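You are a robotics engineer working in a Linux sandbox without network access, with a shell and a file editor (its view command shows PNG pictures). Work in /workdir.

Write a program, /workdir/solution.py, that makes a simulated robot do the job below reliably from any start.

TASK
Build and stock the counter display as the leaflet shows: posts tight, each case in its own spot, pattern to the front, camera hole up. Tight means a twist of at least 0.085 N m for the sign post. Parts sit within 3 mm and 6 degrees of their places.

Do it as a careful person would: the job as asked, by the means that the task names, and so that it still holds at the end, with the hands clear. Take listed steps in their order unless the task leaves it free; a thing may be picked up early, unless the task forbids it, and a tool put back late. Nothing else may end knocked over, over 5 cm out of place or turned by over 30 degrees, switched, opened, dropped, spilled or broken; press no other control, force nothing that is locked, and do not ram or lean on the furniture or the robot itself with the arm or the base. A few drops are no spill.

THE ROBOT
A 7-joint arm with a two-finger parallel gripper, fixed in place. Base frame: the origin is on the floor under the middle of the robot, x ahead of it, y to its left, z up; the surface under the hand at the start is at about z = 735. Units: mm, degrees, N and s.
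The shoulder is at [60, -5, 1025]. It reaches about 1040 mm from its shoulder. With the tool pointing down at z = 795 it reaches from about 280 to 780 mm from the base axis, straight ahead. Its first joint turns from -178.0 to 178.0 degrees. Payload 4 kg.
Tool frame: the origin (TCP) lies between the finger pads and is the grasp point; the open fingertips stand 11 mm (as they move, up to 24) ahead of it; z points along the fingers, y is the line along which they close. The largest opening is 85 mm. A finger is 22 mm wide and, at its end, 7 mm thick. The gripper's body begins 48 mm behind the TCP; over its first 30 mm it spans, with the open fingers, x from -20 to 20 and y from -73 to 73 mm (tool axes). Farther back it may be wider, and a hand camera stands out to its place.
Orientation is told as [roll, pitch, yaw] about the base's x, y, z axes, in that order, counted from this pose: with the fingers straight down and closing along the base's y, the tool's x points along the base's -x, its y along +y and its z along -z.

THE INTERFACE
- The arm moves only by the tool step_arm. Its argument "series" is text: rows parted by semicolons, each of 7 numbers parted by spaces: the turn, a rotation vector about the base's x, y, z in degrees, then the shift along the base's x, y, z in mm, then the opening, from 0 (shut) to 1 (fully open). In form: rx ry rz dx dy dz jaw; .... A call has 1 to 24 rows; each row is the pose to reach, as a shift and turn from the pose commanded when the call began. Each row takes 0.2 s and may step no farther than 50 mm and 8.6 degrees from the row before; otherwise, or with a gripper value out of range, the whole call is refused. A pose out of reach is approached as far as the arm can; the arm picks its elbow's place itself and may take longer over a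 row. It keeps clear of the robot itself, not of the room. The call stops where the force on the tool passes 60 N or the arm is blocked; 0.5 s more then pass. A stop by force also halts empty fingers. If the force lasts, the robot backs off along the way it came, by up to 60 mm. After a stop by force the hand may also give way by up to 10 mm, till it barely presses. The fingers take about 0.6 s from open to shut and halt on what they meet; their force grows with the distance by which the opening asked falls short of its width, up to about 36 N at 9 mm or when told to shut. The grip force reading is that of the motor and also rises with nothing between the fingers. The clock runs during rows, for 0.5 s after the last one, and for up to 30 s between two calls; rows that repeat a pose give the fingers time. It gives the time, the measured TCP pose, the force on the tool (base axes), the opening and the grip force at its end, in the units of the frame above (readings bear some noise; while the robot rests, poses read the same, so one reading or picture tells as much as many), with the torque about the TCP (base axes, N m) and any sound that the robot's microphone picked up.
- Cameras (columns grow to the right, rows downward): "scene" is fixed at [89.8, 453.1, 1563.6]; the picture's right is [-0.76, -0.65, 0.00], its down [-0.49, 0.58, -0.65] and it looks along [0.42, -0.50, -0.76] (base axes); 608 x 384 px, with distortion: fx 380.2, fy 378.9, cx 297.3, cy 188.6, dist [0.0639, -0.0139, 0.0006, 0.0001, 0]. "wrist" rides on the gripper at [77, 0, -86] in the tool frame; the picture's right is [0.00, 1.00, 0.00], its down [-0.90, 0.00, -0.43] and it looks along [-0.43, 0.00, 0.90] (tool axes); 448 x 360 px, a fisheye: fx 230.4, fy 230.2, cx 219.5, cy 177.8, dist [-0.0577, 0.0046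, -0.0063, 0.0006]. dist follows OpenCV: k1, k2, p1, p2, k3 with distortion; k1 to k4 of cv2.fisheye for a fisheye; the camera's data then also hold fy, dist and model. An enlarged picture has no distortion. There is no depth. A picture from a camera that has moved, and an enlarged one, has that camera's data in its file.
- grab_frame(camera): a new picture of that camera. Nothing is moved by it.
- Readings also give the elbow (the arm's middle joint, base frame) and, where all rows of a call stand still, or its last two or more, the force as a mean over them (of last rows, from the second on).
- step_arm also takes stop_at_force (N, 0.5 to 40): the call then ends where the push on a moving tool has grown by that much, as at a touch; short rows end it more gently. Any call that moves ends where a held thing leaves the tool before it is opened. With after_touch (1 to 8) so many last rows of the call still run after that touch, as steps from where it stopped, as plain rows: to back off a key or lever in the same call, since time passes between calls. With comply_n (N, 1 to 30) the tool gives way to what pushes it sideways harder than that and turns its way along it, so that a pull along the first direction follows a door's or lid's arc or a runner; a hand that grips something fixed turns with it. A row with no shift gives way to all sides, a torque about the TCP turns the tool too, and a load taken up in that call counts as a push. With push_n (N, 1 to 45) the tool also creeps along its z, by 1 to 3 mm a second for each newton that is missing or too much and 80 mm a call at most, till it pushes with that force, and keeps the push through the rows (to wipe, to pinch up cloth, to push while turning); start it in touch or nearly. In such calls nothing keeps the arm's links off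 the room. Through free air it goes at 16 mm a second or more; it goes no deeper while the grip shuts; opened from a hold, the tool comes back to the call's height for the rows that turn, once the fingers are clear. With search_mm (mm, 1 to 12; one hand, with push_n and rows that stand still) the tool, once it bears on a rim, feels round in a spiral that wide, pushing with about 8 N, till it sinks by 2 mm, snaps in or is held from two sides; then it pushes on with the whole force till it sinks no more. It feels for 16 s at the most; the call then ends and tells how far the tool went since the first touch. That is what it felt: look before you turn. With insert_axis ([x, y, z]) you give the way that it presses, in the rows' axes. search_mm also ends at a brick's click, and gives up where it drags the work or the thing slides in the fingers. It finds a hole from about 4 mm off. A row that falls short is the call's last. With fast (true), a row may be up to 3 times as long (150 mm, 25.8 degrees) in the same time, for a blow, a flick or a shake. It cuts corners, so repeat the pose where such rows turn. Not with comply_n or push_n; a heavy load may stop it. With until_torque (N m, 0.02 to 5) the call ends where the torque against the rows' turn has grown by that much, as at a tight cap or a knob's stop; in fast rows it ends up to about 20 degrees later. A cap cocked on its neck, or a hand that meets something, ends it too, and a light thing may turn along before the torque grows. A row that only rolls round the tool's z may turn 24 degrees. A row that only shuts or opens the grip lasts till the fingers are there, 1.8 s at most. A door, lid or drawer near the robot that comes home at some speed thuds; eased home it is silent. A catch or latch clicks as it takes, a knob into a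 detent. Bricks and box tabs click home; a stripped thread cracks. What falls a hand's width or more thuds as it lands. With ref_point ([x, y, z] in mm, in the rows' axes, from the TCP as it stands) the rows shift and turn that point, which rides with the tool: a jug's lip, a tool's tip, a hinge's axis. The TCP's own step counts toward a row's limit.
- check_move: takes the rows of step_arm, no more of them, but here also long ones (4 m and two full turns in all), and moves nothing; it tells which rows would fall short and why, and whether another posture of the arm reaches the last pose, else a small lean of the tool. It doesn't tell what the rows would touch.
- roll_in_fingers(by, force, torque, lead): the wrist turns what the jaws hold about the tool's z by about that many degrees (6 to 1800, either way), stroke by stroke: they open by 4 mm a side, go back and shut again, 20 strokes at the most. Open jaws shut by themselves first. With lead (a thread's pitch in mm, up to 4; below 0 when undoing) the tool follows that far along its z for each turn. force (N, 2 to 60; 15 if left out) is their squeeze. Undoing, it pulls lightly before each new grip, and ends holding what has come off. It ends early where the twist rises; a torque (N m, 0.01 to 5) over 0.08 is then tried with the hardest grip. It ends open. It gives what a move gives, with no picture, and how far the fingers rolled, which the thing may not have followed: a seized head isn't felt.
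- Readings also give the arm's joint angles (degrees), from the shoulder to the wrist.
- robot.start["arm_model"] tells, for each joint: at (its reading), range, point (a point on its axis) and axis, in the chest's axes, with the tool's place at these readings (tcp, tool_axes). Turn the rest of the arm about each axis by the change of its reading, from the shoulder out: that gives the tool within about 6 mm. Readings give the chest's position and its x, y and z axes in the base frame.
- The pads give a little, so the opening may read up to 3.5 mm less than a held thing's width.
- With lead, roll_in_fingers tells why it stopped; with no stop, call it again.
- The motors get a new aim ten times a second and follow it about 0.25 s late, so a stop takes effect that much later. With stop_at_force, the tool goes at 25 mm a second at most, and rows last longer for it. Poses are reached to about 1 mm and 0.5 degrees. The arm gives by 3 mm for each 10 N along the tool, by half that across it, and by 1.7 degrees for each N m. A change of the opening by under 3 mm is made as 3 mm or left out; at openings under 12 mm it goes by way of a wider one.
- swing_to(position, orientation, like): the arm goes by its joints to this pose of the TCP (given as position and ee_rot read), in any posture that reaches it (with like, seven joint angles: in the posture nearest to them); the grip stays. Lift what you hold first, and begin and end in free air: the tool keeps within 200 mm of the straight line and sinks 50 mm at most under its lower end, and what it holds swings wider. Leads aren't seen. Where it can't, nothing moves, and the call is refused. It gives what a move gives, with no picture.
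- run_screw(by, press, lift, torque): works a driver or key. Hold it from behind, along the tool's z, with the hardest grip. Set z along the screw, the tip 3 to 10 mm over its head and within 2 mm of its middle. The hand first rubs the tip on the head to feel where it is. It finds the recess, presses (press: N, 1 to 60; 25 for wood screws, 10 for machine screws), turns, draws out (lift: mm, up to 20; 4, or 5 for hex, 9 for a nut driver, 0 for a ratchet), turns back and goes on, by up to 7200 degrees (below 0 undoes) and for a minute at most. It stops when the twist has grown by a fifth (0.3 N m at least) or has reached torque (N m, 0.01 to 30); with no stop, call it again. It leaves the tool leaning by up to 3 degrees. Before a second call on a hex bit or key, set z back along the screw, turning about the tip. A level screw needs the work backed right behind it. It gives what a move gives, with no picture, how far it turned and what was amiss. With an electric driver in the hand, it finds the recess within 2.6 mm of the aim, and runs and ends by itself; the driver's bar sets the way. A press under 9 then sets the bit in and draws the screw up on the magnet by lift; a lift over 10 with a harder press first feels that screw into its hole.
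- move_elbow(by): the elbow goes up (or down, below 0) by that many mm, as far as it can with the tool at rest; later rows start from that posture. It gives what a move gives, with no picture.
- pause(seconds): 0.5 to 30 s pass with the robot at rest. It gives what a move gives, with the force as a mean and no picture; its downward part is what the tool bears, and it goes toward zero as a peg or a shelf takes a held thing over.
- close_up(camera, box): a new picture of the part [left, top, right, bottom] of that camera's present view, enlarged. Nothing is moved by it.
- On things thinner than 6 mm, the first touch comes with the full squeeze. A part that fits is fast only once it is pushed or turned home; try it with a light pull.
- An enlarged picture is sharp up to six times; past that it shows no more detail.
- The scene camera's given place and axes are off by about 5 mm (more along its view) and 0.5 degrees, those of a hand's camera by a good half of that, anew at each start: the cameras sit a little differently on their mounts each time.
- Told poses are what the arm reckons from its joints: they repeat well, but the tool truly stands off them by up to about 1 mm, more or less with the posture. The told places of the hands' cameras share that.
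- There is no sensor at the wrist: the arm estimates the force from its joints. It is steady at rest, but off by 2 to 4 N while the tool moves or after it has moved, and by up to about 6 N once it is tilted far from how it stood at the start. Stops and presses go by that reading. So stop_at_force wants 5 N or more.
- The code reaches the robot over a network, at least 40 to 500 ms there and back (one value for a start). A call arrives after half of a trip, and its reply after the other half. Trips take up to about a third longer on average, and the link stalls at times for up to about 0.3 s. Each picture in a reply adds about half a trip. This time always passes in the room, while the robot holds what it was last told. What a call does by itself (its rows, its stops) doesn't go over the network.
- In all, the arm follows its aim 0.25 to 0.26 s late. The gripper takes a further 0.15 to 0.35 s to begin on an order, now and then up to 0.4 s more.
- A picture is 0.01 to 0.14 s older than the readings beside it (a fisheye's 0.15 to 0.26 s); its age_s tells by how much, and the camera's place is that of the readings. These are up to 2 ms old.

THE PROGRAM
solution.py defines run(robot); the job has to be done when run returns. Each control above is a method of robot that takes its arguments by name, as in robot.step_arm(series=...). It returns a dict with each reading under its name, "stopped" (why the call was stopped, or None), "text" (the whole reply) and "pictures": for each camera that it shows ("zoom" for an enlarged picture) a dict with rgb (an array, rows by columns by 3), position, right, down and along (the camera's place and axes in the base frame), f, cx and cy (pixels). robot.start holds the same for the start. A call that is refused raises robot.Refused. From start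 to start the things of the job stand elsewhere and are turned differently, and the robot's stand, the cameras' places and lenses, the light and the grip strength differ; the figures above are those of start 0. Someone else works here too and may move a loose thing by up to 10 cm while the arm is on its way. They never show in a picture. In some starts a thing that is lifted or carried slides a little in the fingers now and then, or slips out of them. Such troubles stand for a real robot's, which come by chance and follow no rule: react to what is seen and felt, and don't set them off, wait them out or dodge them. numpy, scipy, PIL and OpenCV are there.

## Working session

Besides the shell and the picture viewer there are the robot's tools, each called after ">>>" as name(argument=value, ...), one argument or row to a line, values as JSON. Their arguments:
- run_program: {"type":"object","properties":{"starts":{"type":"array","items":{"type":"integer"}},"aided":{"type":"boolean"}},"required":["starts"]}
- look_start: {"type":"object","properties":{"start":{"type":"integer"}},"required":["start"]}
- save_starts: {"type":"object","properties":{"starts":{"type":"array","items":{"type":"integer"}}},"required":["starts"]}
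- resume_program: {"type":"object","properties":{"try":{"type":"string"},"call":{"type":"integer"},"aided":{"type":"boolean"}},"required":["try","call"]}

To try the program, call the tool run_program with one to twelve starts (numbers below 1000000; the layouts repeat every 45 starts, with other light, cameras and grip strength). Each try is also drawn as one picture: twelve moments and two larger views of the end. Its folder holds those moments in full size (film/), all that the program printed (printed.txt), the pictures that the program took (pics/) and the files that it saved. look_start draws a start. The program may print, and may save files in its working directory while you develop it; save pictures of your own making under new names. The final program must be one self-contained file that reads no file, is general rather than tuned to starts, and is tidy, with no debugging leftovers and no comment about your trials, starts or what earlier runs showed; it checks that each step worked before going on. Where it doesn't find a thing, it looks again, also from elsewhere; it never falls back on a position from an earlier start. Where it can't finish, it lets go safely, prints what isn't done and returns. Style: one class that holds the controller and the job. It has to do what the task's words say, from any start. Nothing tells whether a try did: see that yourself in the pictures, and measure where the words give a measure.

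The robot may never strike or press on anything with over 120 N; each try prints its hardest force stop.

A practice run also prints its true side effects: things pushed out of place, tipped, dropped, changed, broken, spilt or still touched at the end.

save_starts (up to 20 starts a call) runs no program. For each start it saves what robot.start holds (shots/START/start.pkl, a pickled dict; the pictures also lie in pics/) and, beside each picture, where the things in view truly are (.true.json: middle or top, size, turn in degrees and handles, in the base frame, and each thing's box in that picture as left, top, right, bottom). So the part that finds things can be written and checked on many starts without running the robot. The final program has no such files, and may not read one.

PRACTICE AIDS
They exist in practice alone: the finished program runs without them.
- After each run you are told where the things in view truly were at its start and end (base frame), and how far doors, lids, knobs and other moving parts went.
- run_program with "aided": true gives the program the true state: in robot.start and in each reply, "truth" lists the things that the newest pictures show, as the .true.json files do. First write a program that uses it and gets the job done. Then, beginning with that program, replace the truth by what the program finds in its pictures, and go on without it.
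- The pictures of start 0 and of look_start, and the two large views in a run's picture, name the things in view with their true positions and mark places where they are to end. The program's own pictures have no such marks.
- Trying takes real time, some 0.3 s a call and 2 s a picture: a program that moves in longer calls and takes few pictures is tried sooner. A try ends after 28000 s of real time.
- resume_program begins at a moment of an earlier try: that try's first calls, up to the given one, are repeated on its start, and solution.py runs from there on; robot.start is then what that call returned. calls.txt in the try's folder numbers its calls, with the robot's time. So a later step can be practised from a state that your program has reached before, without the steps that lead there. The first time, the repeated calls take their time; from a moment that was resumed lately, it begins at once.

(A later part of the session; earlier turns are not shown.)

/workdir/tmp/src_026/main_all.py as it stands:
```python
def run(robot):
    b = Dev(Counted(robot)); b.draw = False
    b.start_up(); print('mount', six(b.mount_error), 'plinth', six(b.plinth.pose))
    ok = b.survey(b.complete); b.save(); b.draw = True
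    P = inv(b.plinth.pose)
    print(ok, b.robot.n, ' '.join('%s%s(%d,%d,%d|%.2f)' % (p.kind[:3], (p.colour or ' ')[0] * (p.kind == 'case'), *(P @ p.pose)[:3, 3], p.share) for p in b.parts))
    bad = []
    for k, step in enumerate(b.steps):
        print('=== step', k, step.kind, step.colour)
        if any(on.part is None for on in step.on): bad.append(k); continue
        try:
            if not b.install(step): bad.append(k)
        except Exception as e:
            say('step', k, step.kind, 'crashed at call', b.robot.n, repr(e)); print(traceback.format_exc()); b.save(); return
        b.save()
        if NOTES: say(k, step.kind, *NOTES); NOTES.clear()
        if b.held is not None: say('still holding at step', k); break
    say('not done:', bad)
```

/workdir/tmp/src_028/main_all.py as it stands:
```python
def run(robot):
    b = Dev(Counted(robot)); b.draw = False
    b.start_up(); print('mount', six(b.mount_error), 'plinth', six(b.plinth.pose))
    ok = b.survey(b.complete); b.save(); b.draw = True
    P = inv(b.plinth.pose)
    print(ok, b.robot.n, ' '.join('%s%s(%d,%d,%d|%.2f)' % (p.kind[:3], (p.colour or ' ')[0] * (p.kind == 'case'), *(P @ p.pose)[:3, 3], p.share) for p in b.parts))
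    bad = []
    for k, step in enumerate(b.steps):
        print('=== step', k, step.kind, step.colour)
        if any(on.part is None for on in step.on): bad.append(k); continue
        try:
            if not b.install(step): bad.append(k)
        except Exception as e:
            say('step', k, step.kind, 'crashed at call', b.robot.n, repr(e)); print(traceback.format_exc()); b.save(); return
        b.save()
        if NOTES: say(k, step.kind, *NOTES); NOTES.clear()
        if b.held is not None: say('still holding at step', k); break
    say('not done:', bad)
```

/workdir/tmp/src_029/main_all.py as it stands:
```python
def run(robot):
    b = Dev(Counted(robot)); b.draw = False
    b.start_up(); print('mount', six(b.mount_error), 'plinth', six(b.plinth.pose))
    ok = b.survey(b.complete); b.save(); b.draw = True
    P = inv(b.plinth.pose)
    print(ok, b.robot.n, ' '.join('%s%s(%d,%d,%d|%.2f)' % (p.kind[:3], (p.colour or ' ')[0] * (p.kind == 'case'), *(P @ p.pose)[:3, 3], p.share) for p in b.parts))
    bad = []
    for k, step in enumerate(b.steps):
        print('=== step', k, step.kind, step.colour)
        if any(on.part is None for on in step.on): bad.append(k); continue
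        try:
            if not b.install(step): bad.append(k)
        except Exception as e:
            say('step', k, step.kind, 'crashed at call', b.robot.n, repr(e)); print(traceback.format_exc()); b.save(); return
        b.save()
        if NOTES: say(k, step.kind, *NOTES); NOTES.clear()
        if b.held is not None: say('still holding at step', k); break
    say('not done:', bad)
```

```bash
cd /workdir/dev; cat src/d_job.py src/e_class.py
```

```text
# ---------------------------------------------------------------- the job

def handling(depth, entry, shallower=(0,), turns=(0, 180), yaws=(0, 180), offsets=(0,), leans=(0,), cants=(0,),
             shorts=(0.4,), pick_cants=(0,), squeeze=12.0, play=9.0, bias=0.0, dip=0.0, wobble=0.4,
             aside=0.0, sag=18.0):
    """How a kind of part may be held and set down.

    depth, shallower: how far the fingertips reach below its top, and how much less will do.
    entry: how far above its seat it meets its pins or slot.
    turns: the ways round in which it fits. yaws, offsets, leans: of the hand on the part.
    cants, shorts: how far it may be tipped, and how far above its seat it may be, when it is let go.
    play: how far short of that it may stop and still be safe in its seat.
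    bias: how far behind the middle of its slot it enters best. dip: how far the end under the camera leads.
    wobble: how far it may tip or twist between the pads. aside: how far in front of its seat it is first measured.
    sag: the room that is kept under it on its way, in case it slides.
    """
    return SimpleNamespace(**locals())


def both_ways(*values):
    return (0, *values, *(-value for value in values))


HANDLING = {
    'post': handling(36, 14, shallower=(0, -70, -130), turns=range(0, 360, 15), yaws=range(0, 360, 30),
                     leans=(*both_ways(6, 12, 18), -45)),
    'riser': handling(20, 7, yaws=(0, 90, 180, 270), leans=(*both_ways(10, 20), -45)),
    'shelf': handling(8.3, 7, shallower=(0, 3), offsets=both_ways(12, 24, 50, 80), leans=both_ways(6),
                      pick_cants=both_ways(3, 6), play=2.0),
    'holder': handling(20, 7, shallower=(0, 7), offsets=both_ways(12, 24), leans=both_ways(7, 14, 22),
                       cants=both_ways(4, 8, 10, 12)),
    'sign': handling(22, 22, turns=(0,), leans=both_ways(8, 16), aside=22.0, sag=4.0),
    'case': handling(22, 18, turns=(0,), offsets=(33,), leans=both_ways(7, 14, 21), cants=both_ways(2, 3.5, 5, 6),
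                     shorts=(1, 5), play=3.5, bias=-0.4, dip=4.5, wobble=2.0, aside=28.0, sag=24.0),
    'card': handling(16, SLOT_DEPTH, turns=(0,), yaws=(90, 270), leans=both_ways(17, 22, 28, 36, 44),
                     cants=both_ways(3, 6), shorts=(1.5,), squeeze=2.0, sag=8.0),
}


def leaflet():
    """The leaflet's steps: kind, colour, seat on the plinth, and the earlier steps whose parts carry it."""
    steps = []

    def entry(kind, colour, place, on=(), yaw=0):
        return SimpleNamespace(kind=kind, colour=colour, seat=pose(place, yaw * UP), on=list(on),
                               part=None, done=kind == 'slot', tries=TRIES, turned=0.0)

    def add(*facts, **more):
        steps.append(entry(*facts, **more))
        return steps[-1]

    deck = RISER_TOP + SHELF_TOP
    posts = [add('post', None, (POST_X * side, POST_ROW, 0)) for side in SIDES]
    risers = [add('riser', 'white', (RISER_X * side, BACK_ROW, 0), yaw=90) for side in SIDES]
    shelf = add('shelf', 'wood', (0, BACK_ROW, RISER_TOP), risers)
    back = [add('holder', 'purple', (x, BACK_ROW, deck), [shelf]) for x in COLUMNS]
    front = [add('holder', 'purple', (x, FRONT_ROW, 0)) for x in COLUMNS]
    add('sign', 'purple', (0, POST_ROW, SHOULDER), posts)
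    for holder, colour in zip(back + front, CASE_COLOURS):
        add('case', colour, holder.seat[:3, 3] + HOLDER_FLOOR * UP, [holder])
    for side, colour in zip(SIDES, ('yellow', 'red')):
        slot = entry('slot', None, (CARD_X * side, CARD_ROW, 0))
        add('card', colour, slot.seat[:3, 3] - SLOT_DEPTH * UP, [slot])
    return steps


CASE_COLOURS = ('teal', 'orange', 'yellow', 'white', 'blue', 'green')
# What the tray holds, on its own pins and in its own slots.
TRAY = [('post', None, pose((-80, 60, 0))), ('post', None, pose((-20, 60, 0))),
        ('sign', 'purple', pose((60, 0, 0), -90 * UP)),
        ('card', 'yellow', pose((-55, -75, -SLOT_DEPTH))), ('card', 'red', pose((-55, -25, -SLOT_DEPTH)))]
RACK = [('case', None, pose((0, y, -15))) for y in RACK_ROWS]
LOOSE = {'shelf': ('wood', 1), 'riser': ('white', 2), 'holder': ('purple', 6)}
# How far a part may be off from where it is expected: shifts and turns in its own frame.
SPREADS = {'post': (1, 1, 0.7, 0.7, 0.7, 0.01), 'sign': (1.5, 1.5, 1, 1.5, 0.2, 1), 'card': (1.5, 1.5, 1, 4, 0.2, 1),
           'case': (1.5, 1.5, 0.8, 2, 0.1, 1), 'riser': (2, 2, 2, 2, 2, 2), 'shelf': (2, 2, 1.5, 0.3, 0.5, 1),
           'holder': (2.5, 2.5, 3, 2.5, 2.5, 2)}
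STAND_SPREAD, SEATED = (1.5, 1.5, 0.5, 0.03, 0.03, 0.5), (1, 1, 0.4, 0.05, 0.05, 0.7)
# For a fallen part: how widely a round searches, what share of edges fits by chance, and how many poses it keeps.
FALLEN_ROUNDS = ((1.0, 0.5, 8), (0.7, 0.55, 3), (0.3, 0.65, 1))
PATCHES = [*product((300, 0, -300), [-120], [0]), *product((-300, 0, 300), [160], [0])]
TRIES = 7
LET_GO = 7.0
PITCH, TIGHT = 1.25, 0.125
NUDGES = [(0, 0), (0, 0), (0, 0.8), (0, -0.8), (1.2, 0), (-1.2, 0), (0, 1.6), (0, -1.6), (2.5, 0), (-2.5, 0)]
PARKING = range(-240, 241, 60), (-140, -180)
# How far a held part may have slid down and swung, the likeliest first.
SLIDES = sorted(product(range(0, 29, 7), both_ways(3, 6, 10, 15)), key=lambda slide: slide[0] + 2 * abs(slide[1]))
HARD = 150.0
STEADY = 100.0
SURVEY_LEVEL = 1100.0
LOOK_LEANS = [(0, 0)] + [lean for by in (15, -15, 30, -30) for lean in ((by, 0), (0, by))]
GOOD_FIT, FAIR_FIT, SURE_FIT, CLEAR_FIT = 0.6, 0.68, 0.76, 0.82


class DisplayBuilder:
    """The controller and the job. A step that goes wrong raises RuntimeError and is tried again."""

    def __init__(self, robot):
        self.robot = robot
        self.reading = robot.start
        self.opening = FULL_OPENING
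        self.steps = leaflet()
        self.parts = []
        self.plinth = self.tray = self.rack = self.held = None
        self.deck = MAT + 18
        self.grip = self.spare_place = np.eye(4)
        self.width = 0.0
        self.misses = []
        self.upset = self.reviewed = self.parking = False
        self.keep_out = [box((-1500, -1500, 0), (1500, 1500, MAT))]
        points = np.array(robot.start['arm_model']['point'])
        self.shoulder = robot.start['chest position'] + np.r_[points[0, :2], points[1, 2]] @ robot.start['chest axes']
        self.keep_out.append(box(self.shoulder - (50, 50, 400), self.shoulder + 50))
        self.mount_error = np.eye(4)
        self.lens = self.as_view(robot.start['pictures']['wrist'])
        self.mount = inv(self.tool) @ self.lens.camera

    # ------------------------------------------------------------ the arm

    @property
    def tool(self):
        turn = Rotation.from_euler('xyz', self.reading['ee_rot'], degrees=True).as_rotvec(degrees=True)
        return pose(self.reading['position'], turn) @ DOWN

    def bearing(self, points):
        offset = points - self.shoulder
        return np.degrees(np.arctan2(offset[..., 1], offset[..., 0]))

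    def posture(self, tools):
        """Joint angles with the elbow up, and the strain: 0 for an easy pose, over 1 for one out of reach."""
        pointing = tools[..., :3, 2]
        wrist = tools[..., :3, 3] - WRIST * pointing
        line, reach = unit(wrist - self.shoulder), norm(wrist - self.shoulder, axis=-1, keepdims=True)
        out = np.clip((UPPER_ARM ** 2 - FOREARM ** 2 + reach ** 2) / (2 * reach), -UPPER_ARM, UPPER_ARM)
        upper = out * line + np.sqrt(UPPER_ARM ** 2 - out ** 2) * unit(UP - line * line[..., 2:])
        fore = wrist - self.shoulder - upper
        bend = angle(fore, pointing)
        roll = np.degrees(np.arctan2(dot(fore, tools[..., :3, 1]), dot(fore, tools[..., :3, 0])))
        pitch = angle(upper, UP) * np.sign(dot(upper[..., :2], line[..., :2]))
        joints = np.stack([self.bearing(wrist), pitch, 0 * bend, angle(upper, fore), 0 * bend, bend, roll], -1)
        reach = reach[..., 0]
        twist = angle(np.cross(fore, pointing), np.cross(upper, fore)) * (bend > 12)
        strain = np.max([(258 - reach) / 20, (reach - 700) / 28, (bend - 104) / 10, (np.abs(roll) - 155) / 18,
                         (twist - 70) / 115], 0)
        return joints, np.maximum(strain, 0)

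    def unwound(self, tool, roll=None):
        """A tool pose's coordinates, with the yaw counted as the last joint has to turn for it."""
        joints = self.posture(tool)[0]
        return coordinates(tool, joints[0] + 180 + (joints[6] if roll is None else roll))

    def here(self):
        return self.unwound(self.tool, self.reading['joint angles'][6])

    def command(self, name, **arguments):
        try:
            self.reading = getattr(self.robot, name)(**arguments)
        except self.robot.Refused as refusal:
            raise RuntimeError(f'{name} was refused: {refusal}') from None
        if self.held is not None:
            self.check_grip()
        return self.reading['stopped']

    def check_grip(self):
        """Tells by the opening if the held part has slipped out, or if a post now hangs by its thin end."""
        width = self.reading['grip_width']
        if width < self.opening + 0.8 or 'left the tool' in (self.reading['stopped'] or ''):
            self.held.pose, self.held.lost = self.tool @ self.grip, True
            self.held = None
            raise RuntimeError('the part slipped out')
        if self.held.kind == 'post' and width < self.width - 5:
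            tip = apply(inv(self.grip), fingertip(width) * UP)
            self.grip, self.width = self.grip @ pose((tip[2] - SHOULDER - 2) * UP), width
            raise RuntimeError('the part slid down')

    def send(self, shifts, turns, **options):
        rows = [(*turn, *shift, self.opening / FULL_OPENING) for shift, turn in zip(shifts, turns)]
        return self.command('step_arm', series=';'.join(' '.join(f'{v:.3f}' for v in row) for row in rows), **options)

    def follow(self, start, goal, pace, **options):
        """Goes straight from one set of coordinates to another, at about pace mm a row. Tells what stopped it."""
        rows = max(norm((goal - start)[:3]) / pace, norm((goal - start)[3:]) / min(5.0, 0.4 * pace))
        legs = int(rows / 21) + 1
        share = np.linspace(0, 1, int(rows / legs) + 2)
        if not options:
            share = share ** 2 * (3 - 2 * share)
        for leg in range(legs):
            tools = tool_pose(start + np.outer((leg + np.r_[share, 1, 1]) / legs, goal - start))
            stop = self.send(tools[1:, :3, 3] - tools[0, :3, 3], turn_of(tools[1:] @ inv(tools[0])), **options)
            if stop:
                return stop
        return None

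    def slide(self, goal, pace=8.0, **options):
        """A short straight move. Tells what stopped it."""
        start = self.here()
        return self.follow(start, coordinates(goal, start[5]), pace, **options)

    def move(self, goal, pace=8.0):
        """A short straight move that nothing should stop."""
        stop = self.slide(goal, pace)
        if stop:
            raise RuntimeError(f'a move was stopped: {stop}')

    def rise_to(self, level):
        if self.tool[2, 3] < level - 10:
            self.move(raised(self.tool, level - self.tool[2, 3]), 25.0)

    def trim(self, goal):
        """Comes down to a pose, always by the same run-up, until the lag of the joints is allowed for."""
        point = (0, 0, 0) if self.held is None else self.grip[:3, 3]
        aside = unit(np.cross(UP, goal[:3, 3] - self.shoulder))
        run_up = np.outer((1.5, 1.5, 0, 0, 0, 0, 0, 0), aside) + np.outer((8, 8, 7, 5, 3, 1.5, 0, 0), UP)
        self.move(raised(goal, 8))
        for repeat in range(9):
            yaw = turn_of(goal @ inv(self.tool))[2]
            askew = self.held is not None and abs(yaw) > 0.08 + 0.03 * repeat
            turns = np.outer(yaw + np.array((1, 1, 0.5, 0, 0, 0, 0, 0)), UP) * askew
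            miss = apply(goal, point) - self.tool[:3, 3] - (pose(turn=turns[-1]) @ self.tool)[:3, :3] @ point
            if repeat and not askew and norm(miss[:2]) < 0.3 + 0.025 * repeat:
                break
            stop = self.send(miss + run_up, turns)
            if stop or (repeat > 2 and norm(miss) > 6):
                raise RuntimeError(f'a move was stopped: {stop or "the arm falls short"}')

    def sink(self, goal, pace, force):
        """Goes down to a pose, or until a touch, with no turn. Tells how far above it the tool stays."""
        point = (0, 0, 0) if self.held is None else self.grip[:3, 3]
        way = apply(goal, point) - apply(self.tool, point)
        shares = np.r_[np.linspace(0, 1, min(int(norm(way) / pace), 21) + 2)[1:], 1]
        self.send(np.outer(shares, way), np.zeros((len(shares), 3)), stop_at_force=force)
        return (self.tool - goal)[2, 3]

    def set_jaws(self, opening):
        self.opening = float(np.clip(opening, 0, FULL_OPENING))
        self.send(np.zeros((2, 3)), np.zeros((2, 3)))

    # ------------------------------------------------------------ routes

    def obstacles(self, *but):
        boxes = [moved(part.pose, part.shape.boxes) for part in self.parts
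                 if not any(part is other for other in but)]
        return np.concatenate([self.keep_out, *boxes])

    def load(self):
        """The boxes that ride on the tool: the hand, and what it holds, also as that would hang after a slide."""
        hand = hand_boxes(self.reading['grip_width'])
        if self.held is None:
            return hand
        sagged = self.grip @ pose(-HANDLING[self.held.kind].sag * (self.tool @ self.grip)[2, :3])
        return np.concatenate([hand, *moved(np.array([self.grip, sagged]), self.held.shape.boxes)])

    def waypoints(self, start, goal):
        """The two ends, points over them and nearer to the arm, and points before the display."""
        points = [start, goal]
        places = [] if self.plinth is None else apply(self.plinth.pose, list(product((-260, 0, 260), (-130, -200), [0])))
        places = [np.r_[place[:2], max(start[2], goal[2]) + rise] for place in places for rise in (0, 60, 160)]
        for end, rise, pull in product((start, goal), (0, 25, 50, 90, 140, 200, 270, 350), (0, 80)):
            places.append(end[:3] + rise * UP + pull * unit((self.shoulder - end[:3]) * (1, 1, 0)))
        points += [np.r_[place, (start + share * (goal - start))[3:]] for place in places for share in (0, 0.5, 1)]
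        points = np.array(points)
        return points[np.sort(np.unique(points.round(1), axis=0, return_index=True)[1])]

    def best_route(self, start, goal):
        """The corners of the cheapest free way, or None. A leg is checked only once a way wants to use it."""
        load, obstacles = self.load(), self.obstacles(self.held)
        ends = tool_pose([start, goal])
        end_gaps = clearance(ends, load, obstacles)
        least_gap = min(4.0, end_gaps.min() - 0.5)
        most_strain = max(1.0, self.posture(ends)[1].max() + 0.05)

        def tolls(coords):
            tools = tool_pose(coords)
            gaps, strain = clearance(tools, load, obstacles), self.posture(tools)[1]
            allowed = (gaps >= least_gap) & (strain <= most_strain)
            return np.where(allowed, 0.15 * (25 - gaps) ** 2 + 300 * np.maximum(-gaps, 0) + 15 * strain ** 2, np.inf)

        points = self.waypoints(start, goal)
        points = points[np.isfinite(tolls(points))]
        lengths = norm((points[:, None] - points) * (1, 1, 1, 3, 3, 1), axis=2)
        costs = 25 + lengths * (1.1 + np.add.outer(*[tolls(points)] * 2) / 40)
        checked, best, best_cost = set(), None, np.inf
        for turn in range(1500 if end_gaps[1] > -3 else 0):
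            totals, before = dijkstra(costs, indices=1, return_predecessors=True)
            if totals[0] >= best_cost or (best is not None and turn > 80):
                break
            way = [0]
            while way[-1] != 1:
                way.append(before[way[-1]])
            for a, b in {tuple(sorted(leg)) for leg in zip(way, way[1:])} - checked:
                toll = tolls(np.linspace(points[a], points[b], int(lengths[a, b] / 10) + 2)).sum()
                costs[a, b] = costs[b, a] = 25 + lengths[a, b] + toll
                checked.add((a, b))
            if costs[way[:-1], way[1:]].sum() < best_cost - 1e-6:
                best, best_cost = points[way], costs[way[:-1], way[1:]].sum() - 1e-6
        return best

    def travel(self, goal):
        """Goes to a pose by a route that keeps the hand and what it holds clear of the bench."""
        start, goal = self.here(), self.unwound(goal)
        if norm(goal - start) < 0.3:
            return
        way = self.best_route(start, goal)
        if way is None:
            raise RuntimeError('there is no free route')
        for corner in way[1:]:
            stop = self.follow(coordinates(self.tool, start[5]), corner, 30.0 if self.held is None else 18.0)
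            if stop:
                raise RuntimeError(f'the way was stopped: {stop}')
            start = corner
            if abs(self.reading['joint angles'][2]) > 30 and abs(self.reading['joint angles'][6]) < 140:
                self.command('move_elbow', by=150)

    def raise_elbow(self, slack=75):
        """If the arm has strayed from the posture that the planning assumes, takes it up well above the bench."""
        level = SURVEY_LEVEL + self.tool[2, 3] - lowest(self.tool, self.load()[[0, -1]])
        bearing = float(self.bearing(self.tool[:3, 3]))
        for aside, reach, roll in product((0, 20, -20), (400, 450), (0, 60, -60, 120, -120)):
            joints = self.reading['joint angles']
            if joints[1] > 0 and abs(joints[2]) < slack and abs(joints[4]) < 130:
                return
            self.rise_to(level)
            place = apply(pose(self.shoulder, (bearing + aside) * UP), (reach, 0, level - self.shoulder[2]))
            yaw = (bearing + aside + roll) % 360 - 180
            with suppress(RuntimeError):
                self.command('swing_to', position=place.tolist(), orientation=[0.0, 0.0, yaw],
                             like=self.posture(tool_pose((*place, 0, 0, yaw)))[0].tolist())

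    # ------------------------------------------------------------ looking

    def as_view(self, picture):
        left, _, right = np.linalg.svd(np.c_[picture['right'], picture['down'], picture['along']])
        told = pose(picture['position'])
        told[:3, :3] = left @ right
        return SimpleNamespace(
            tool=self.tool, told=told, camera=told @ self.mount_error, centre=np.array([picture['cx'], picture['cy']]),
            focal=np.array([picture['f'], picture.get('fy', picture['f'])]),
            dist=np.array(picture['dist']) if picture.get('model') == 'fisheye' else None,
            image=cv2.GaussianBlur(np.asarray(picture['rgb'], np.float32), (0, 0), 0.7), maps={},
            hand=moved(self.tool, hand_boxes(self.reading['grip_width'])))

    def wide_view(self):
        return self.as_view(self.robot.grab_frame(camera='wrist')['pictures']['wrist'])

    def close_view(self, points, margin=10):
        """A close-up that takes in the points."""
        self.lens.camera = self.tool @ self.mount @ self.mount_error
        pixels = project(self.lens, points)
        size = np.array(self.lens.image.shape[1::-1])
        half = np.clip(np.ptp(np.clip(pixels, 0, size), axis=0).max() / 2 + margin, 38, 125)
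        middle = np.clip((pixels.min(0) + pixels.max(0)) / 2, half + 1, size - half - 1)
        frame = np.r_[middle - half, middle + half].astype(int).tolist()
        return self.as_view(self.robot.close_up(camera='wrist', box=frame)['pictures']['zoom'])

    def vantage(self, point, distance, used=(), level=0.0, subject=None):
        """A free pose nearby from which the camera looks down on a point, away from the used poses."""
        eye_in_tool, obstacles = self.mount[:3, 3], self.obstacles(self.held)
        options = []
        for yaw, lean, stretch in product(range(0, 360, 30), LOOK_LEANS, (1, 1.2, 1.5, 1.9)):
            tool = tool_pose((0, 0, 0, *lean, yaw))
            sight = pose(turn=(0, -10, 0))[:3, 2] * distance * stretch
            tool[:3, 3] = point - tool[:3, :3] @ (eye_in_tool + sight)
            options.append((tool, 0.6 * norm(lean) + 40 * (stretch - 1)))
        tools, costs = map(np.array, zip(*options))
        joints, strain = self.posture(tools)
        eyes = (tools @ self.mount)[:, :3, 3]
        costs += 0.08 * np.abs(joints[:, 6] - self.reading['joint angles'][6]) + 0.3 * angle(eyes - point, UP)
        costs += 30 * strain ** 2 + 1e3 * (strain > 0.8) + 1e3 * (tools[:, 2, 3] < level)
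        costs += 1e3 * (clearance(tools, self.load(), obstacles) < 20)
        costs += 60 * hidden(eyes, point + 5 * UP, self.obstacles(self.held, subject), 4.0)
        for other in used:
            costs += np.maximum(30 - angle(eyes - point, (other @ self.mount)[:3, 3] - point), 0) * 3
        if costs.min() >= 1e3:
            raise RuntimeError('there is no place to look from')
        return tools[costs.argmin()]

    def outline(self, view, members, change):
        """Points, tangents, weights and line numbers of the members' edges that the view shows."""
        eye, found, strangers = view.camera[:3, 3], [], self.obstacles(*members)[1:]
        for number, part in enumerate(members):
            frame, edges = change @ part.pose, part.shape.edges
            sight = unit(apply(inv(frame), eye) - edges[:, 0])
            one, other, fold = dot(sight, edges[:, 2]), dot(sight, edges[:, 3]), dot(edges[:, 2], edges[:, 3])
            rim = (one > part.shape.graze) ^ (other > part.shape.graze)
            facing = np.where((fold < 0.8) | (fold > 0.99999), np.maximum(one, other) > GRAZE, rim)
            edges, lines = edges[facing], part.shape.lines[facing] * len(members) + number
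            points = apply(frame, edges[:, 0])
            shown = inside(view, project(view, points), 5) & ~hidden(points, eye, view.hand, 1.0)
            shown &= ~hidden(points, eye, moved(frame, part.shape.boxes), -0.2, True)
            others = [moved(change @ other.pose, other.shape.boxes) for other in members if other is not part]
            shown &= ~hidden(points, eye, np.concatenate([strangers, *others]), -0.7)
            found.append(np.c_[points, edges[:, 1] @ frame[:3, :3].T, 0 * lines + part.shape.step / 15, lines][shown])
        found = np.vstack(found)
        stride = len(found) // 700 + 1
        return found[::stride, :3], found[::stride, 3:6], found[::stride, 6] * stride, found[::stride, 7]

    def fit(self, views, members, spread, about=None, search=True):
        """The move that lays the members' edges on the views, and the share of the edges that it found.

        The edges of a held part count by what they tell of a slide between the pads.
        """
        frame = members[0].pose if about is None else about
        spread, total = np.array(spread, float), np.zeros(6)
        colour = members[0].colour if len(members) == 1 and members[0].colour != 'wood' else None
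        back = inv(frame)
        outlines = [(view, *self.outline(view, members, np.eye(4))[:2]) for view in views if search]
        scores = [edge_score(*outline, frame, spread, colour) for outline in outlines if len(outline[1]) > 12]
        if scores:
            total = wide_step(scores) * spread
        change = frame @ pose(total[:3], total[3:]) @ back
        outlines = [(view, inv(change), *self.outline(view, members, change)) for view in views]
        outlines = [outline for outline in outlines if len(outline[2]) > 12]
        if not outlines:
            return np.eye(4), 0.0
        lines = np.concatenate([outline[5] * len(outlines) + k for k, outline in enumerate(outlines)])
        lines = np.unique(lines, return_inverse=True)[1]
        for gate in (1.6, 1.0, 0.7, 0.5, 0.5):
            matches = []
            for view, undo, points, tangents, weights, _ in outlines:
                points, tangents = apply(change @ undo, points), tangents @ (change @ undo)[:3, :3].T
                offsets, directions, trust, gates = nearest_edges(view, points, tangents, gate, colour)
                matches.append((leverage(change @ frame, points, directions), offsets, trust * weights, gates))
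            rows, offsets, trust, gates = map(np.concatenate, zip(*matches))
            total += robust_step(rows, offsets, trust, gates, lines, total, spread)
            change = frame @ pose(total[:3], total[3:]) @ back
        weights = np.concatenate([outline[4] for outline in outlines])
        counts = rarity(rows[:, ::2], weights) if members[0] is self.held else importance(rows, weights)
        return change, float(counts @ ((trust > 0) & (np.abs(offsets) < 0.8 * gates)))

    def family(self, part):
        """The part and all that it carries."""
        return [part] + [member for other in self.parts if other.carrier is part for member in self.family(other)]

    def shift(self, part, change):
        for member in self.family(part):
            member.pose = change @ member.pose

    def measure(self, part, views, *spreads, least=GOOD_FIT, search=True):
        """Brings a part's pose up to date if the views show it, searching ever wider while the fit is poor."""
        change, share = np.eye(4), -1.0
        for spread in spreads:
            if share < CLEAR_FIT:
                wider = self.fit(views, [part], spread, search=search)
                change, share = wider if wider[1] > share + 0.06 else (change, share)
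        if share >= least:
            self.shift(part, change)
        return share >= least
```

```bash
cd /workdir/dev; cat t37.py; timeout 500 python t37.py 037_start8:110 038_start18:730 2>&1 | tail -20; cat src/main_all.py src/main_final.py src/main_drop.py
```

```text
from off import *
quiet()
for a in sys.argv[1:]:
    run,call=a.split(':'); b=last_state(run,int(call)); b.misses=[]
    step=next(s for s in b.steps if not s.done); part=step.part; part.lost=False; part.carrier=None; b.settle(part)
    p=b.best_grip(step,part)
    print(a,part.kind,(inv(b.plinth.pose)@part.pose)[:3,3].round(),(inv(b.plinth.pose)@part.pose)[:3,2].round(2),'cost %.0f'%p.cost,p.parks,p.hold[:3,3].round(),p.hold[:3,2].round(2))
    if p.parks:
        part.pose=p.end@inv(p.hold); part.parked=1; print('  parked',(inv(b.plinth.pose)@part.pose)[:3,3].round(),part.pose[2,:3].round(2)); p=b.best_grip(step,part); print('  then %.0f'%p.cost,p.parks,p.hold[:3,3].round(),p.hold[:3,2].round(2))
037_start8:110 post [87. 64.  9.] [ 0.02 -1.   -0.  ] cost 256 True [ 24.   0. 136.] [-1.  0.  0.]
  parked [-128.    0.    9.] [ 1. -0. -0.]
  then 42 False [ 18.  -0. 154.] [-0.71  0.   -0.71]
038_start18:730 holder [-142. -128.   56.] [ 0.17 -0.58  0.79] cost 55 False [-18.   0.  39.] [ 0.24  0.   -0.97]


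def run(robot):
    b = Dev(Counted(robot)); b.draw = False
    b.steps = b.steps[:LAST]
    try: b.build()
    except Exception as e:
        say('crashed at call', b.robot.n, repr(e)); print(traceback.format_exc())
    b.save()
    say('not done:', [k for k, s in enumerate(b.steps) if not s.done or s.part.lost], 'calls', b.robot.n)


def run(robot):
    DisplayBuilder(robot).build()


def run(robot):
    b = Dev(Counted(robot)); b.draw = False
    b.steps = b.steps[:LAST]
    try: b.build()
    except Exception as e:
        say('crashed at call', b.robot.n, repr(e)); print(traceback.format_exc())
    b.save()
    say('not done:', [k for k, s in enumerate(b.steps) if not s.done or s.part.lost], 'calls', b.robot.n)


LAST = 11
GROUPS = [(2, 3), (5, 6), (7,), (8,), (9,), (10,)]
SENDS = (1, 6)
```

```bash
cd /workdir/dev; cat src/harness.py; head -c 600 src/main_all.py
```

```text
# ================================================================ development harness
import os, pickle, time, json, traceback
np.set_printoptions(precision=2, suppress=True, linewidth=200)


class Counted:
    def __init__(self, robot, n=0):
        self._r, self.n, self.start, self.Refused = robot, n, robot.start, robot.Refused
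        self.truth = robot.start.get('truth')

    def __getattr__(self, name):
        def call(**k):
            self.n += 1
            try: r = getattr(self._r, name)(**k)
            except self.Refused as e:
                self.n -= 1; print('   refused', name, e, {a: b for a, b in k.items() if a != 'series'}); raise
            with open('moves.txt', 'a') as f: say(self.n, name, r.get('clock'), r.get('position'), r.get('ee_rot'), r.get('contact_force'), r.get('grip_width'), r.get('joint angles'), (k.get('series') or '').split(';')[-1], len((k.get('series') or '').split(';')), file=f)
            if name == 'roll_in_fingers': print('   [%d] rolled' % self.n, r.get('fingers rolled'), r.get('grip_force'))
            if r.get('truth'): self.truth = r['truth']
            if r.get('stopped'): print('   [%d] %s stopped: %s' % (self.n, name, r['stopped']), r.get('position'), r.get('contact_force'))
            if 'left the' in (r.get('stopped') or ''): NOTES.append('[%d] LEFT' % self.n)
            if 'sound' in r.get('text', ''): print('   [%d]' % self.n, [l for l in r['text'].split('\n') if 'sound' in l])
            return r
        return call


def six(T):
    return np.r_[T[:3, 3], turn_of(T)]


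def overlay(self, view, members, change, name):
    im = cv2.resize(np.clip(view.image, 0, 255).astype(np.uint8)[:, :, ::-1], None, fx=2, fy=2, interpolation=cv2.INTER_CUBIC)
    P, T, _, _ = self.outline(view, members, change)
    if len(P) > 3:
        off, _, trust, gates = nearest_edges(view, P, T, 0.5, None)
        for u, ok in zip(project(view, P), (trust > 0) & (np.abs(off) < 0.8 * gates)):
            cv2.circle(im, tuple(int(round(((a + .5) * 2 - .5) * 16)) for a in u), 14, (0, 255, 0) if ok else (0, 0, 255), -1, cv2.LINE_AA, 4)
    os.makedirs('ov', exist_ok=True)
    cv2.imwrite('ov/' + name + '.jpg', im)


class Dev(DisplayBuilder):
    draw = True
    nfit = 0

    def fit(self, views, members, spread, about=None, search=True):
        f = members[0].pose if about is None else about
        change, share = super().fit(views, members, spread, about, search)
        if about is not None and spread[0] > 1 and (members[0] is self.held or spread[0] > 1.5): return change, share
        self.nfit += 1
        n = getattr(self.robot, 'n', 0)
        print('   [%d] fit#%d %s%s %.2f d=%s -> %s' % (n, self.nfit, members[0].kind, '+' * (len(members) > 1), share, six(inv(f) @ change @ f), six(change @ members[0].pose)))
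        if self.draw:
            os.makedirs('fits', exist_ok=True)
            index = lambda q: next((i for i, p in enumerate(self.parts) if p is q), None)
            strip = lambda p: dict(kind=p.kind, colour=p.colour, pose=p.pose.copy())
            pickle.dump(dict(parts=[strip(p) for p in self.parts if not any(p is m for m in members)], members=[strip(m) for m in members], keep_out=self.keep_out, spread=spread, frame=f, search=search, change=change, share=share, held=members[0] is self.held,
                             views=[{a: b for a, b in v.__dict__.items() if a not in ('image', 'maps')} for v in views]), open('fits/%03d_%d_%s.pkl' % (n, self.nfit, members[0].kind), 'wb'))
            for k, v in enumerate(views): overlay(self, v, members, change, '%03d_%d_%s%d' % (n, self.nfit, members[0].kind, k))
        return change, share

    def as_view(self, picture):
        v = super().as_view(picture); v.call = getattr(self.robot, 'n', 0)
        return v

    def look_at_hand(self, step, earlier=()):
        before = self.grip
        views = super().look_at_hand(step, earlier)
        d = six(self.grip @ inv(before)); d[:3] = (inv(before) @ np.r_[0, 0, 0, 1] - inv(self.grip) @ np.r_[0, 0, 0, 1])[:3]
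        if norm(d[:3]) > 3 or norm(d[3:]) > 3: note(self, 'slid %s' % d.round(1))
        return views

    def take(self, part, plan):
        print('  take', part.kind, part.colour, 'hold', coordinates(plan.hold, 0), 'cost %.1f' % plan.cost, 'parks' * plan.parks, 'tool', coordinates(plan.tool, 0), 'j', self.posture(plan.tool))
        if plan.parks or plan.cost > 80: note(self, 'cost %d' % plan.cost + ' parks' * plan.parks)
        super().take(part, plan)
        print('  taken width', self.reading['grip_width'], 'force', self.reading['contact_force'], self.reading['joint angles'])

    def line_up(self, step):
        p, views = super().line_up(step)
        print('  lined up', step.kind, 'end', six(p.end), 'grip', coordinates(inv(self.grip), 0), self.reading['joint angles'])
        return p, views

    def inspect(self, step):
        try: super().inspect(step)
        finally: print('  inspected', step.kind, six(inv(self.seat(step)) @ step.part.pose), 'on plinth', six(inv(self.plinth.pose) @ step.part.pose))

    def sink(self, goal, pace, force):
        left = super().sink(goal, pace, force)
        if left > 3 + 5.5 * (self.held is not None and self.held.kind == 'post'): note(self, 'caught %.0f' % left)
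        print('  sank, left %.1f' % left, 'F', self.reading['contact_force'])
        return left

    def insert(self, goal, depth):
        n = self.robot.n; ok = super().insert(goal, depth)
        if self.robot.n > n + 1: note(self, 'search>%.0f' % (self.tool - goal)[2, 3] + 'ok' * bool(ok))
        return ok

    def let_go(self):
        print('  let go at', six(inv(self.plinth.pose) @ self.tool @ self.grip), 'F', self.reading['contact_force'])
        super().let_go()

    drops = {}
    sends = 0

    def send(self, shifts, turns, **options):
        self.sends = self.sends + 1 if self.held is not None else 0
        k = next((k for k, s in enumerate(self.steps) if s.part is self.held), None) if self.held is not None else None
        if k in self.drops and self.sends == self.drops[k][0]:
            cut = max(1, int(len(shifts) * self.drops.pop(k)[1]))
            wide = min(85, self.width + 14) / 85
            rows = [(*turn, *shift, self.opening / 85 if i < cut - 2 else wide) for i, (shift, turn) in enumerate(zip(shifts[:cut + 1], turns[:cut + 1]))]
            rows = rows[:16] + [(*rows[:16][-1][:6], wide)] * 7
            self.robot.step_arm(series=';'.join(' '.join(f'{v:.3f}' for v in row) for row in rows[:24]))
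            note(self, 'DROP')
            return super().send(np.zeros((4, 3)), np.zeros((4, 3)))
        return super().send(shifts, turns, **options)

    def find_lost(self, part):
        self.save()
        super().find_lost(part)
        note(self, 'found %s up %s' % ((inv(self.plinth.pose) @ part.pose)[:3, 3].round(), part.pose[2, :3].round(2)))

    def command(self, name, **arguments):
        if name == 'swing_to' and self.plinth is not None: note(self, 'swing %s' % self.reading['joint angles'][1:5])
        return super().command(name, **arguments)

    def find_ends(self, post):
        self.save()
        return super().find_ends(post)

    def attempt(self, step, action, stake=1):
        k = next(k for k, s in enumerate(self.steps) if s is step)
        print('=== step', k, step.kind, step.colour, action.__name__)
        super().attempt(step, action, stake)
        if action.__name__ == 'install': self.save()
        if NOTES: say(k, step.kind, *NOTES); NOTES.clear()

    def work(self):
        self.save(); self.draw = True
        P = inv(self.plinth.pose)
        print('mount', six(self.mount_error), 'plinth', six(self.plinth.pose))
        print(self.complete(), self.robot.n, ' '.join('%s%s(%d,%d,%d|%.2f)' % (p.kind[:3], (p.colour or ' ')[0] * (p.kind == 'case'), *(P @ p.pose)[:3, 3], p.share) for p in self.parts))
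        if not self.complete(): say('survey incomplete')
        rng = np.random.default_rng(int(abs(self.plinth.pose[0, 3]) * 1000))
        self.drops = {int(rng.choice(ks)): (int(rng.integers(*SENDS)), rng.uniform(0.3, 0.9)) for ks in GROUPS}
        super().work()

    def save(self):
        d = {k: v for k, v in self.__dict__.items() if k != 'robot'}
        d['reading'] = {k: v for k, v in d['reading'].items() if k != 'pictures'}
        os.makedirs('st', exist_ok=True)
        pickle.dump(d, open('st/%d.pkl' % self.robot.n, 'wb'))
        print('== saved at call', self.robot.n, 'clock', self.reading['clock'], 'real %.0f' % (time.time() - T0), flush=True)

    @classmethod
    def restore(cls, robot, path):
        self = cls.__new__(cls)
        self.__dict__.update(pickle.load(open(path, 'rb')))
        self.robot = robot
        for p in self.parts: p.shape = SHAPES[p.kind]
        for p in self.parts: p.lost = getattr(p, 'lost', False); p.parked = getattr(p, 'parked', False)
        return self


NOTES, GROUPS, SENDS, LAST = [], [], (2, 4), 99


def note(b, text):
    NOTES.append('[%d] %s' % (b.robot.n, text)); print('  NOTE', text)


T0 = time.time()
import builtins
say = builtins.print


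def print(*a, **k):
    with open('log.txt', 'a') as f: say(*a, file=f)
    if len(a) == 1 and isinstance(a[0], str) and a[0].split(':')[0] in HANDLING: NOTES.append(a[0][:70])


def run(robot):
    b = Dev(Counted(robot)); b.draw = False
    b.steps = b.steps[:LAST]
    try: b.build()
    except Exception as e:
        say('crashed at call', b.robot.n, repr(e)); print(traceback.format_exc())
    b.save()
    say('not done:', [k for k, s in enumerate(b.steps) if not s.done or s.part.lost], 'calls', b.robot.n)
```

```bash
cd /workdir/dev; ./mk.sh main_all.py; tail -12 /workdir/solution.py
```

```text
    with open('log.txt', 'a') as f: say(*a, file=f)
    if len(a) == 1 and isinstance(a[0], str) and a[0].split(':')[0] in HANDLING: NOTES.append(a[0][:70])


def run(robot):
    b = Dev(Counted(robot)); b.draw = False
    b.steps = b.steps[:LAST]
    try: b.build()
    except Exception as e:
        say('crashed at call', b.robot.n, repr(e)); print(traceback.format_exc())
    b.save()
    say('not done:', [k for k, s in enumerate(b.steps) if not s.done or s.part.lost], 'calls', b.robot.n)
```

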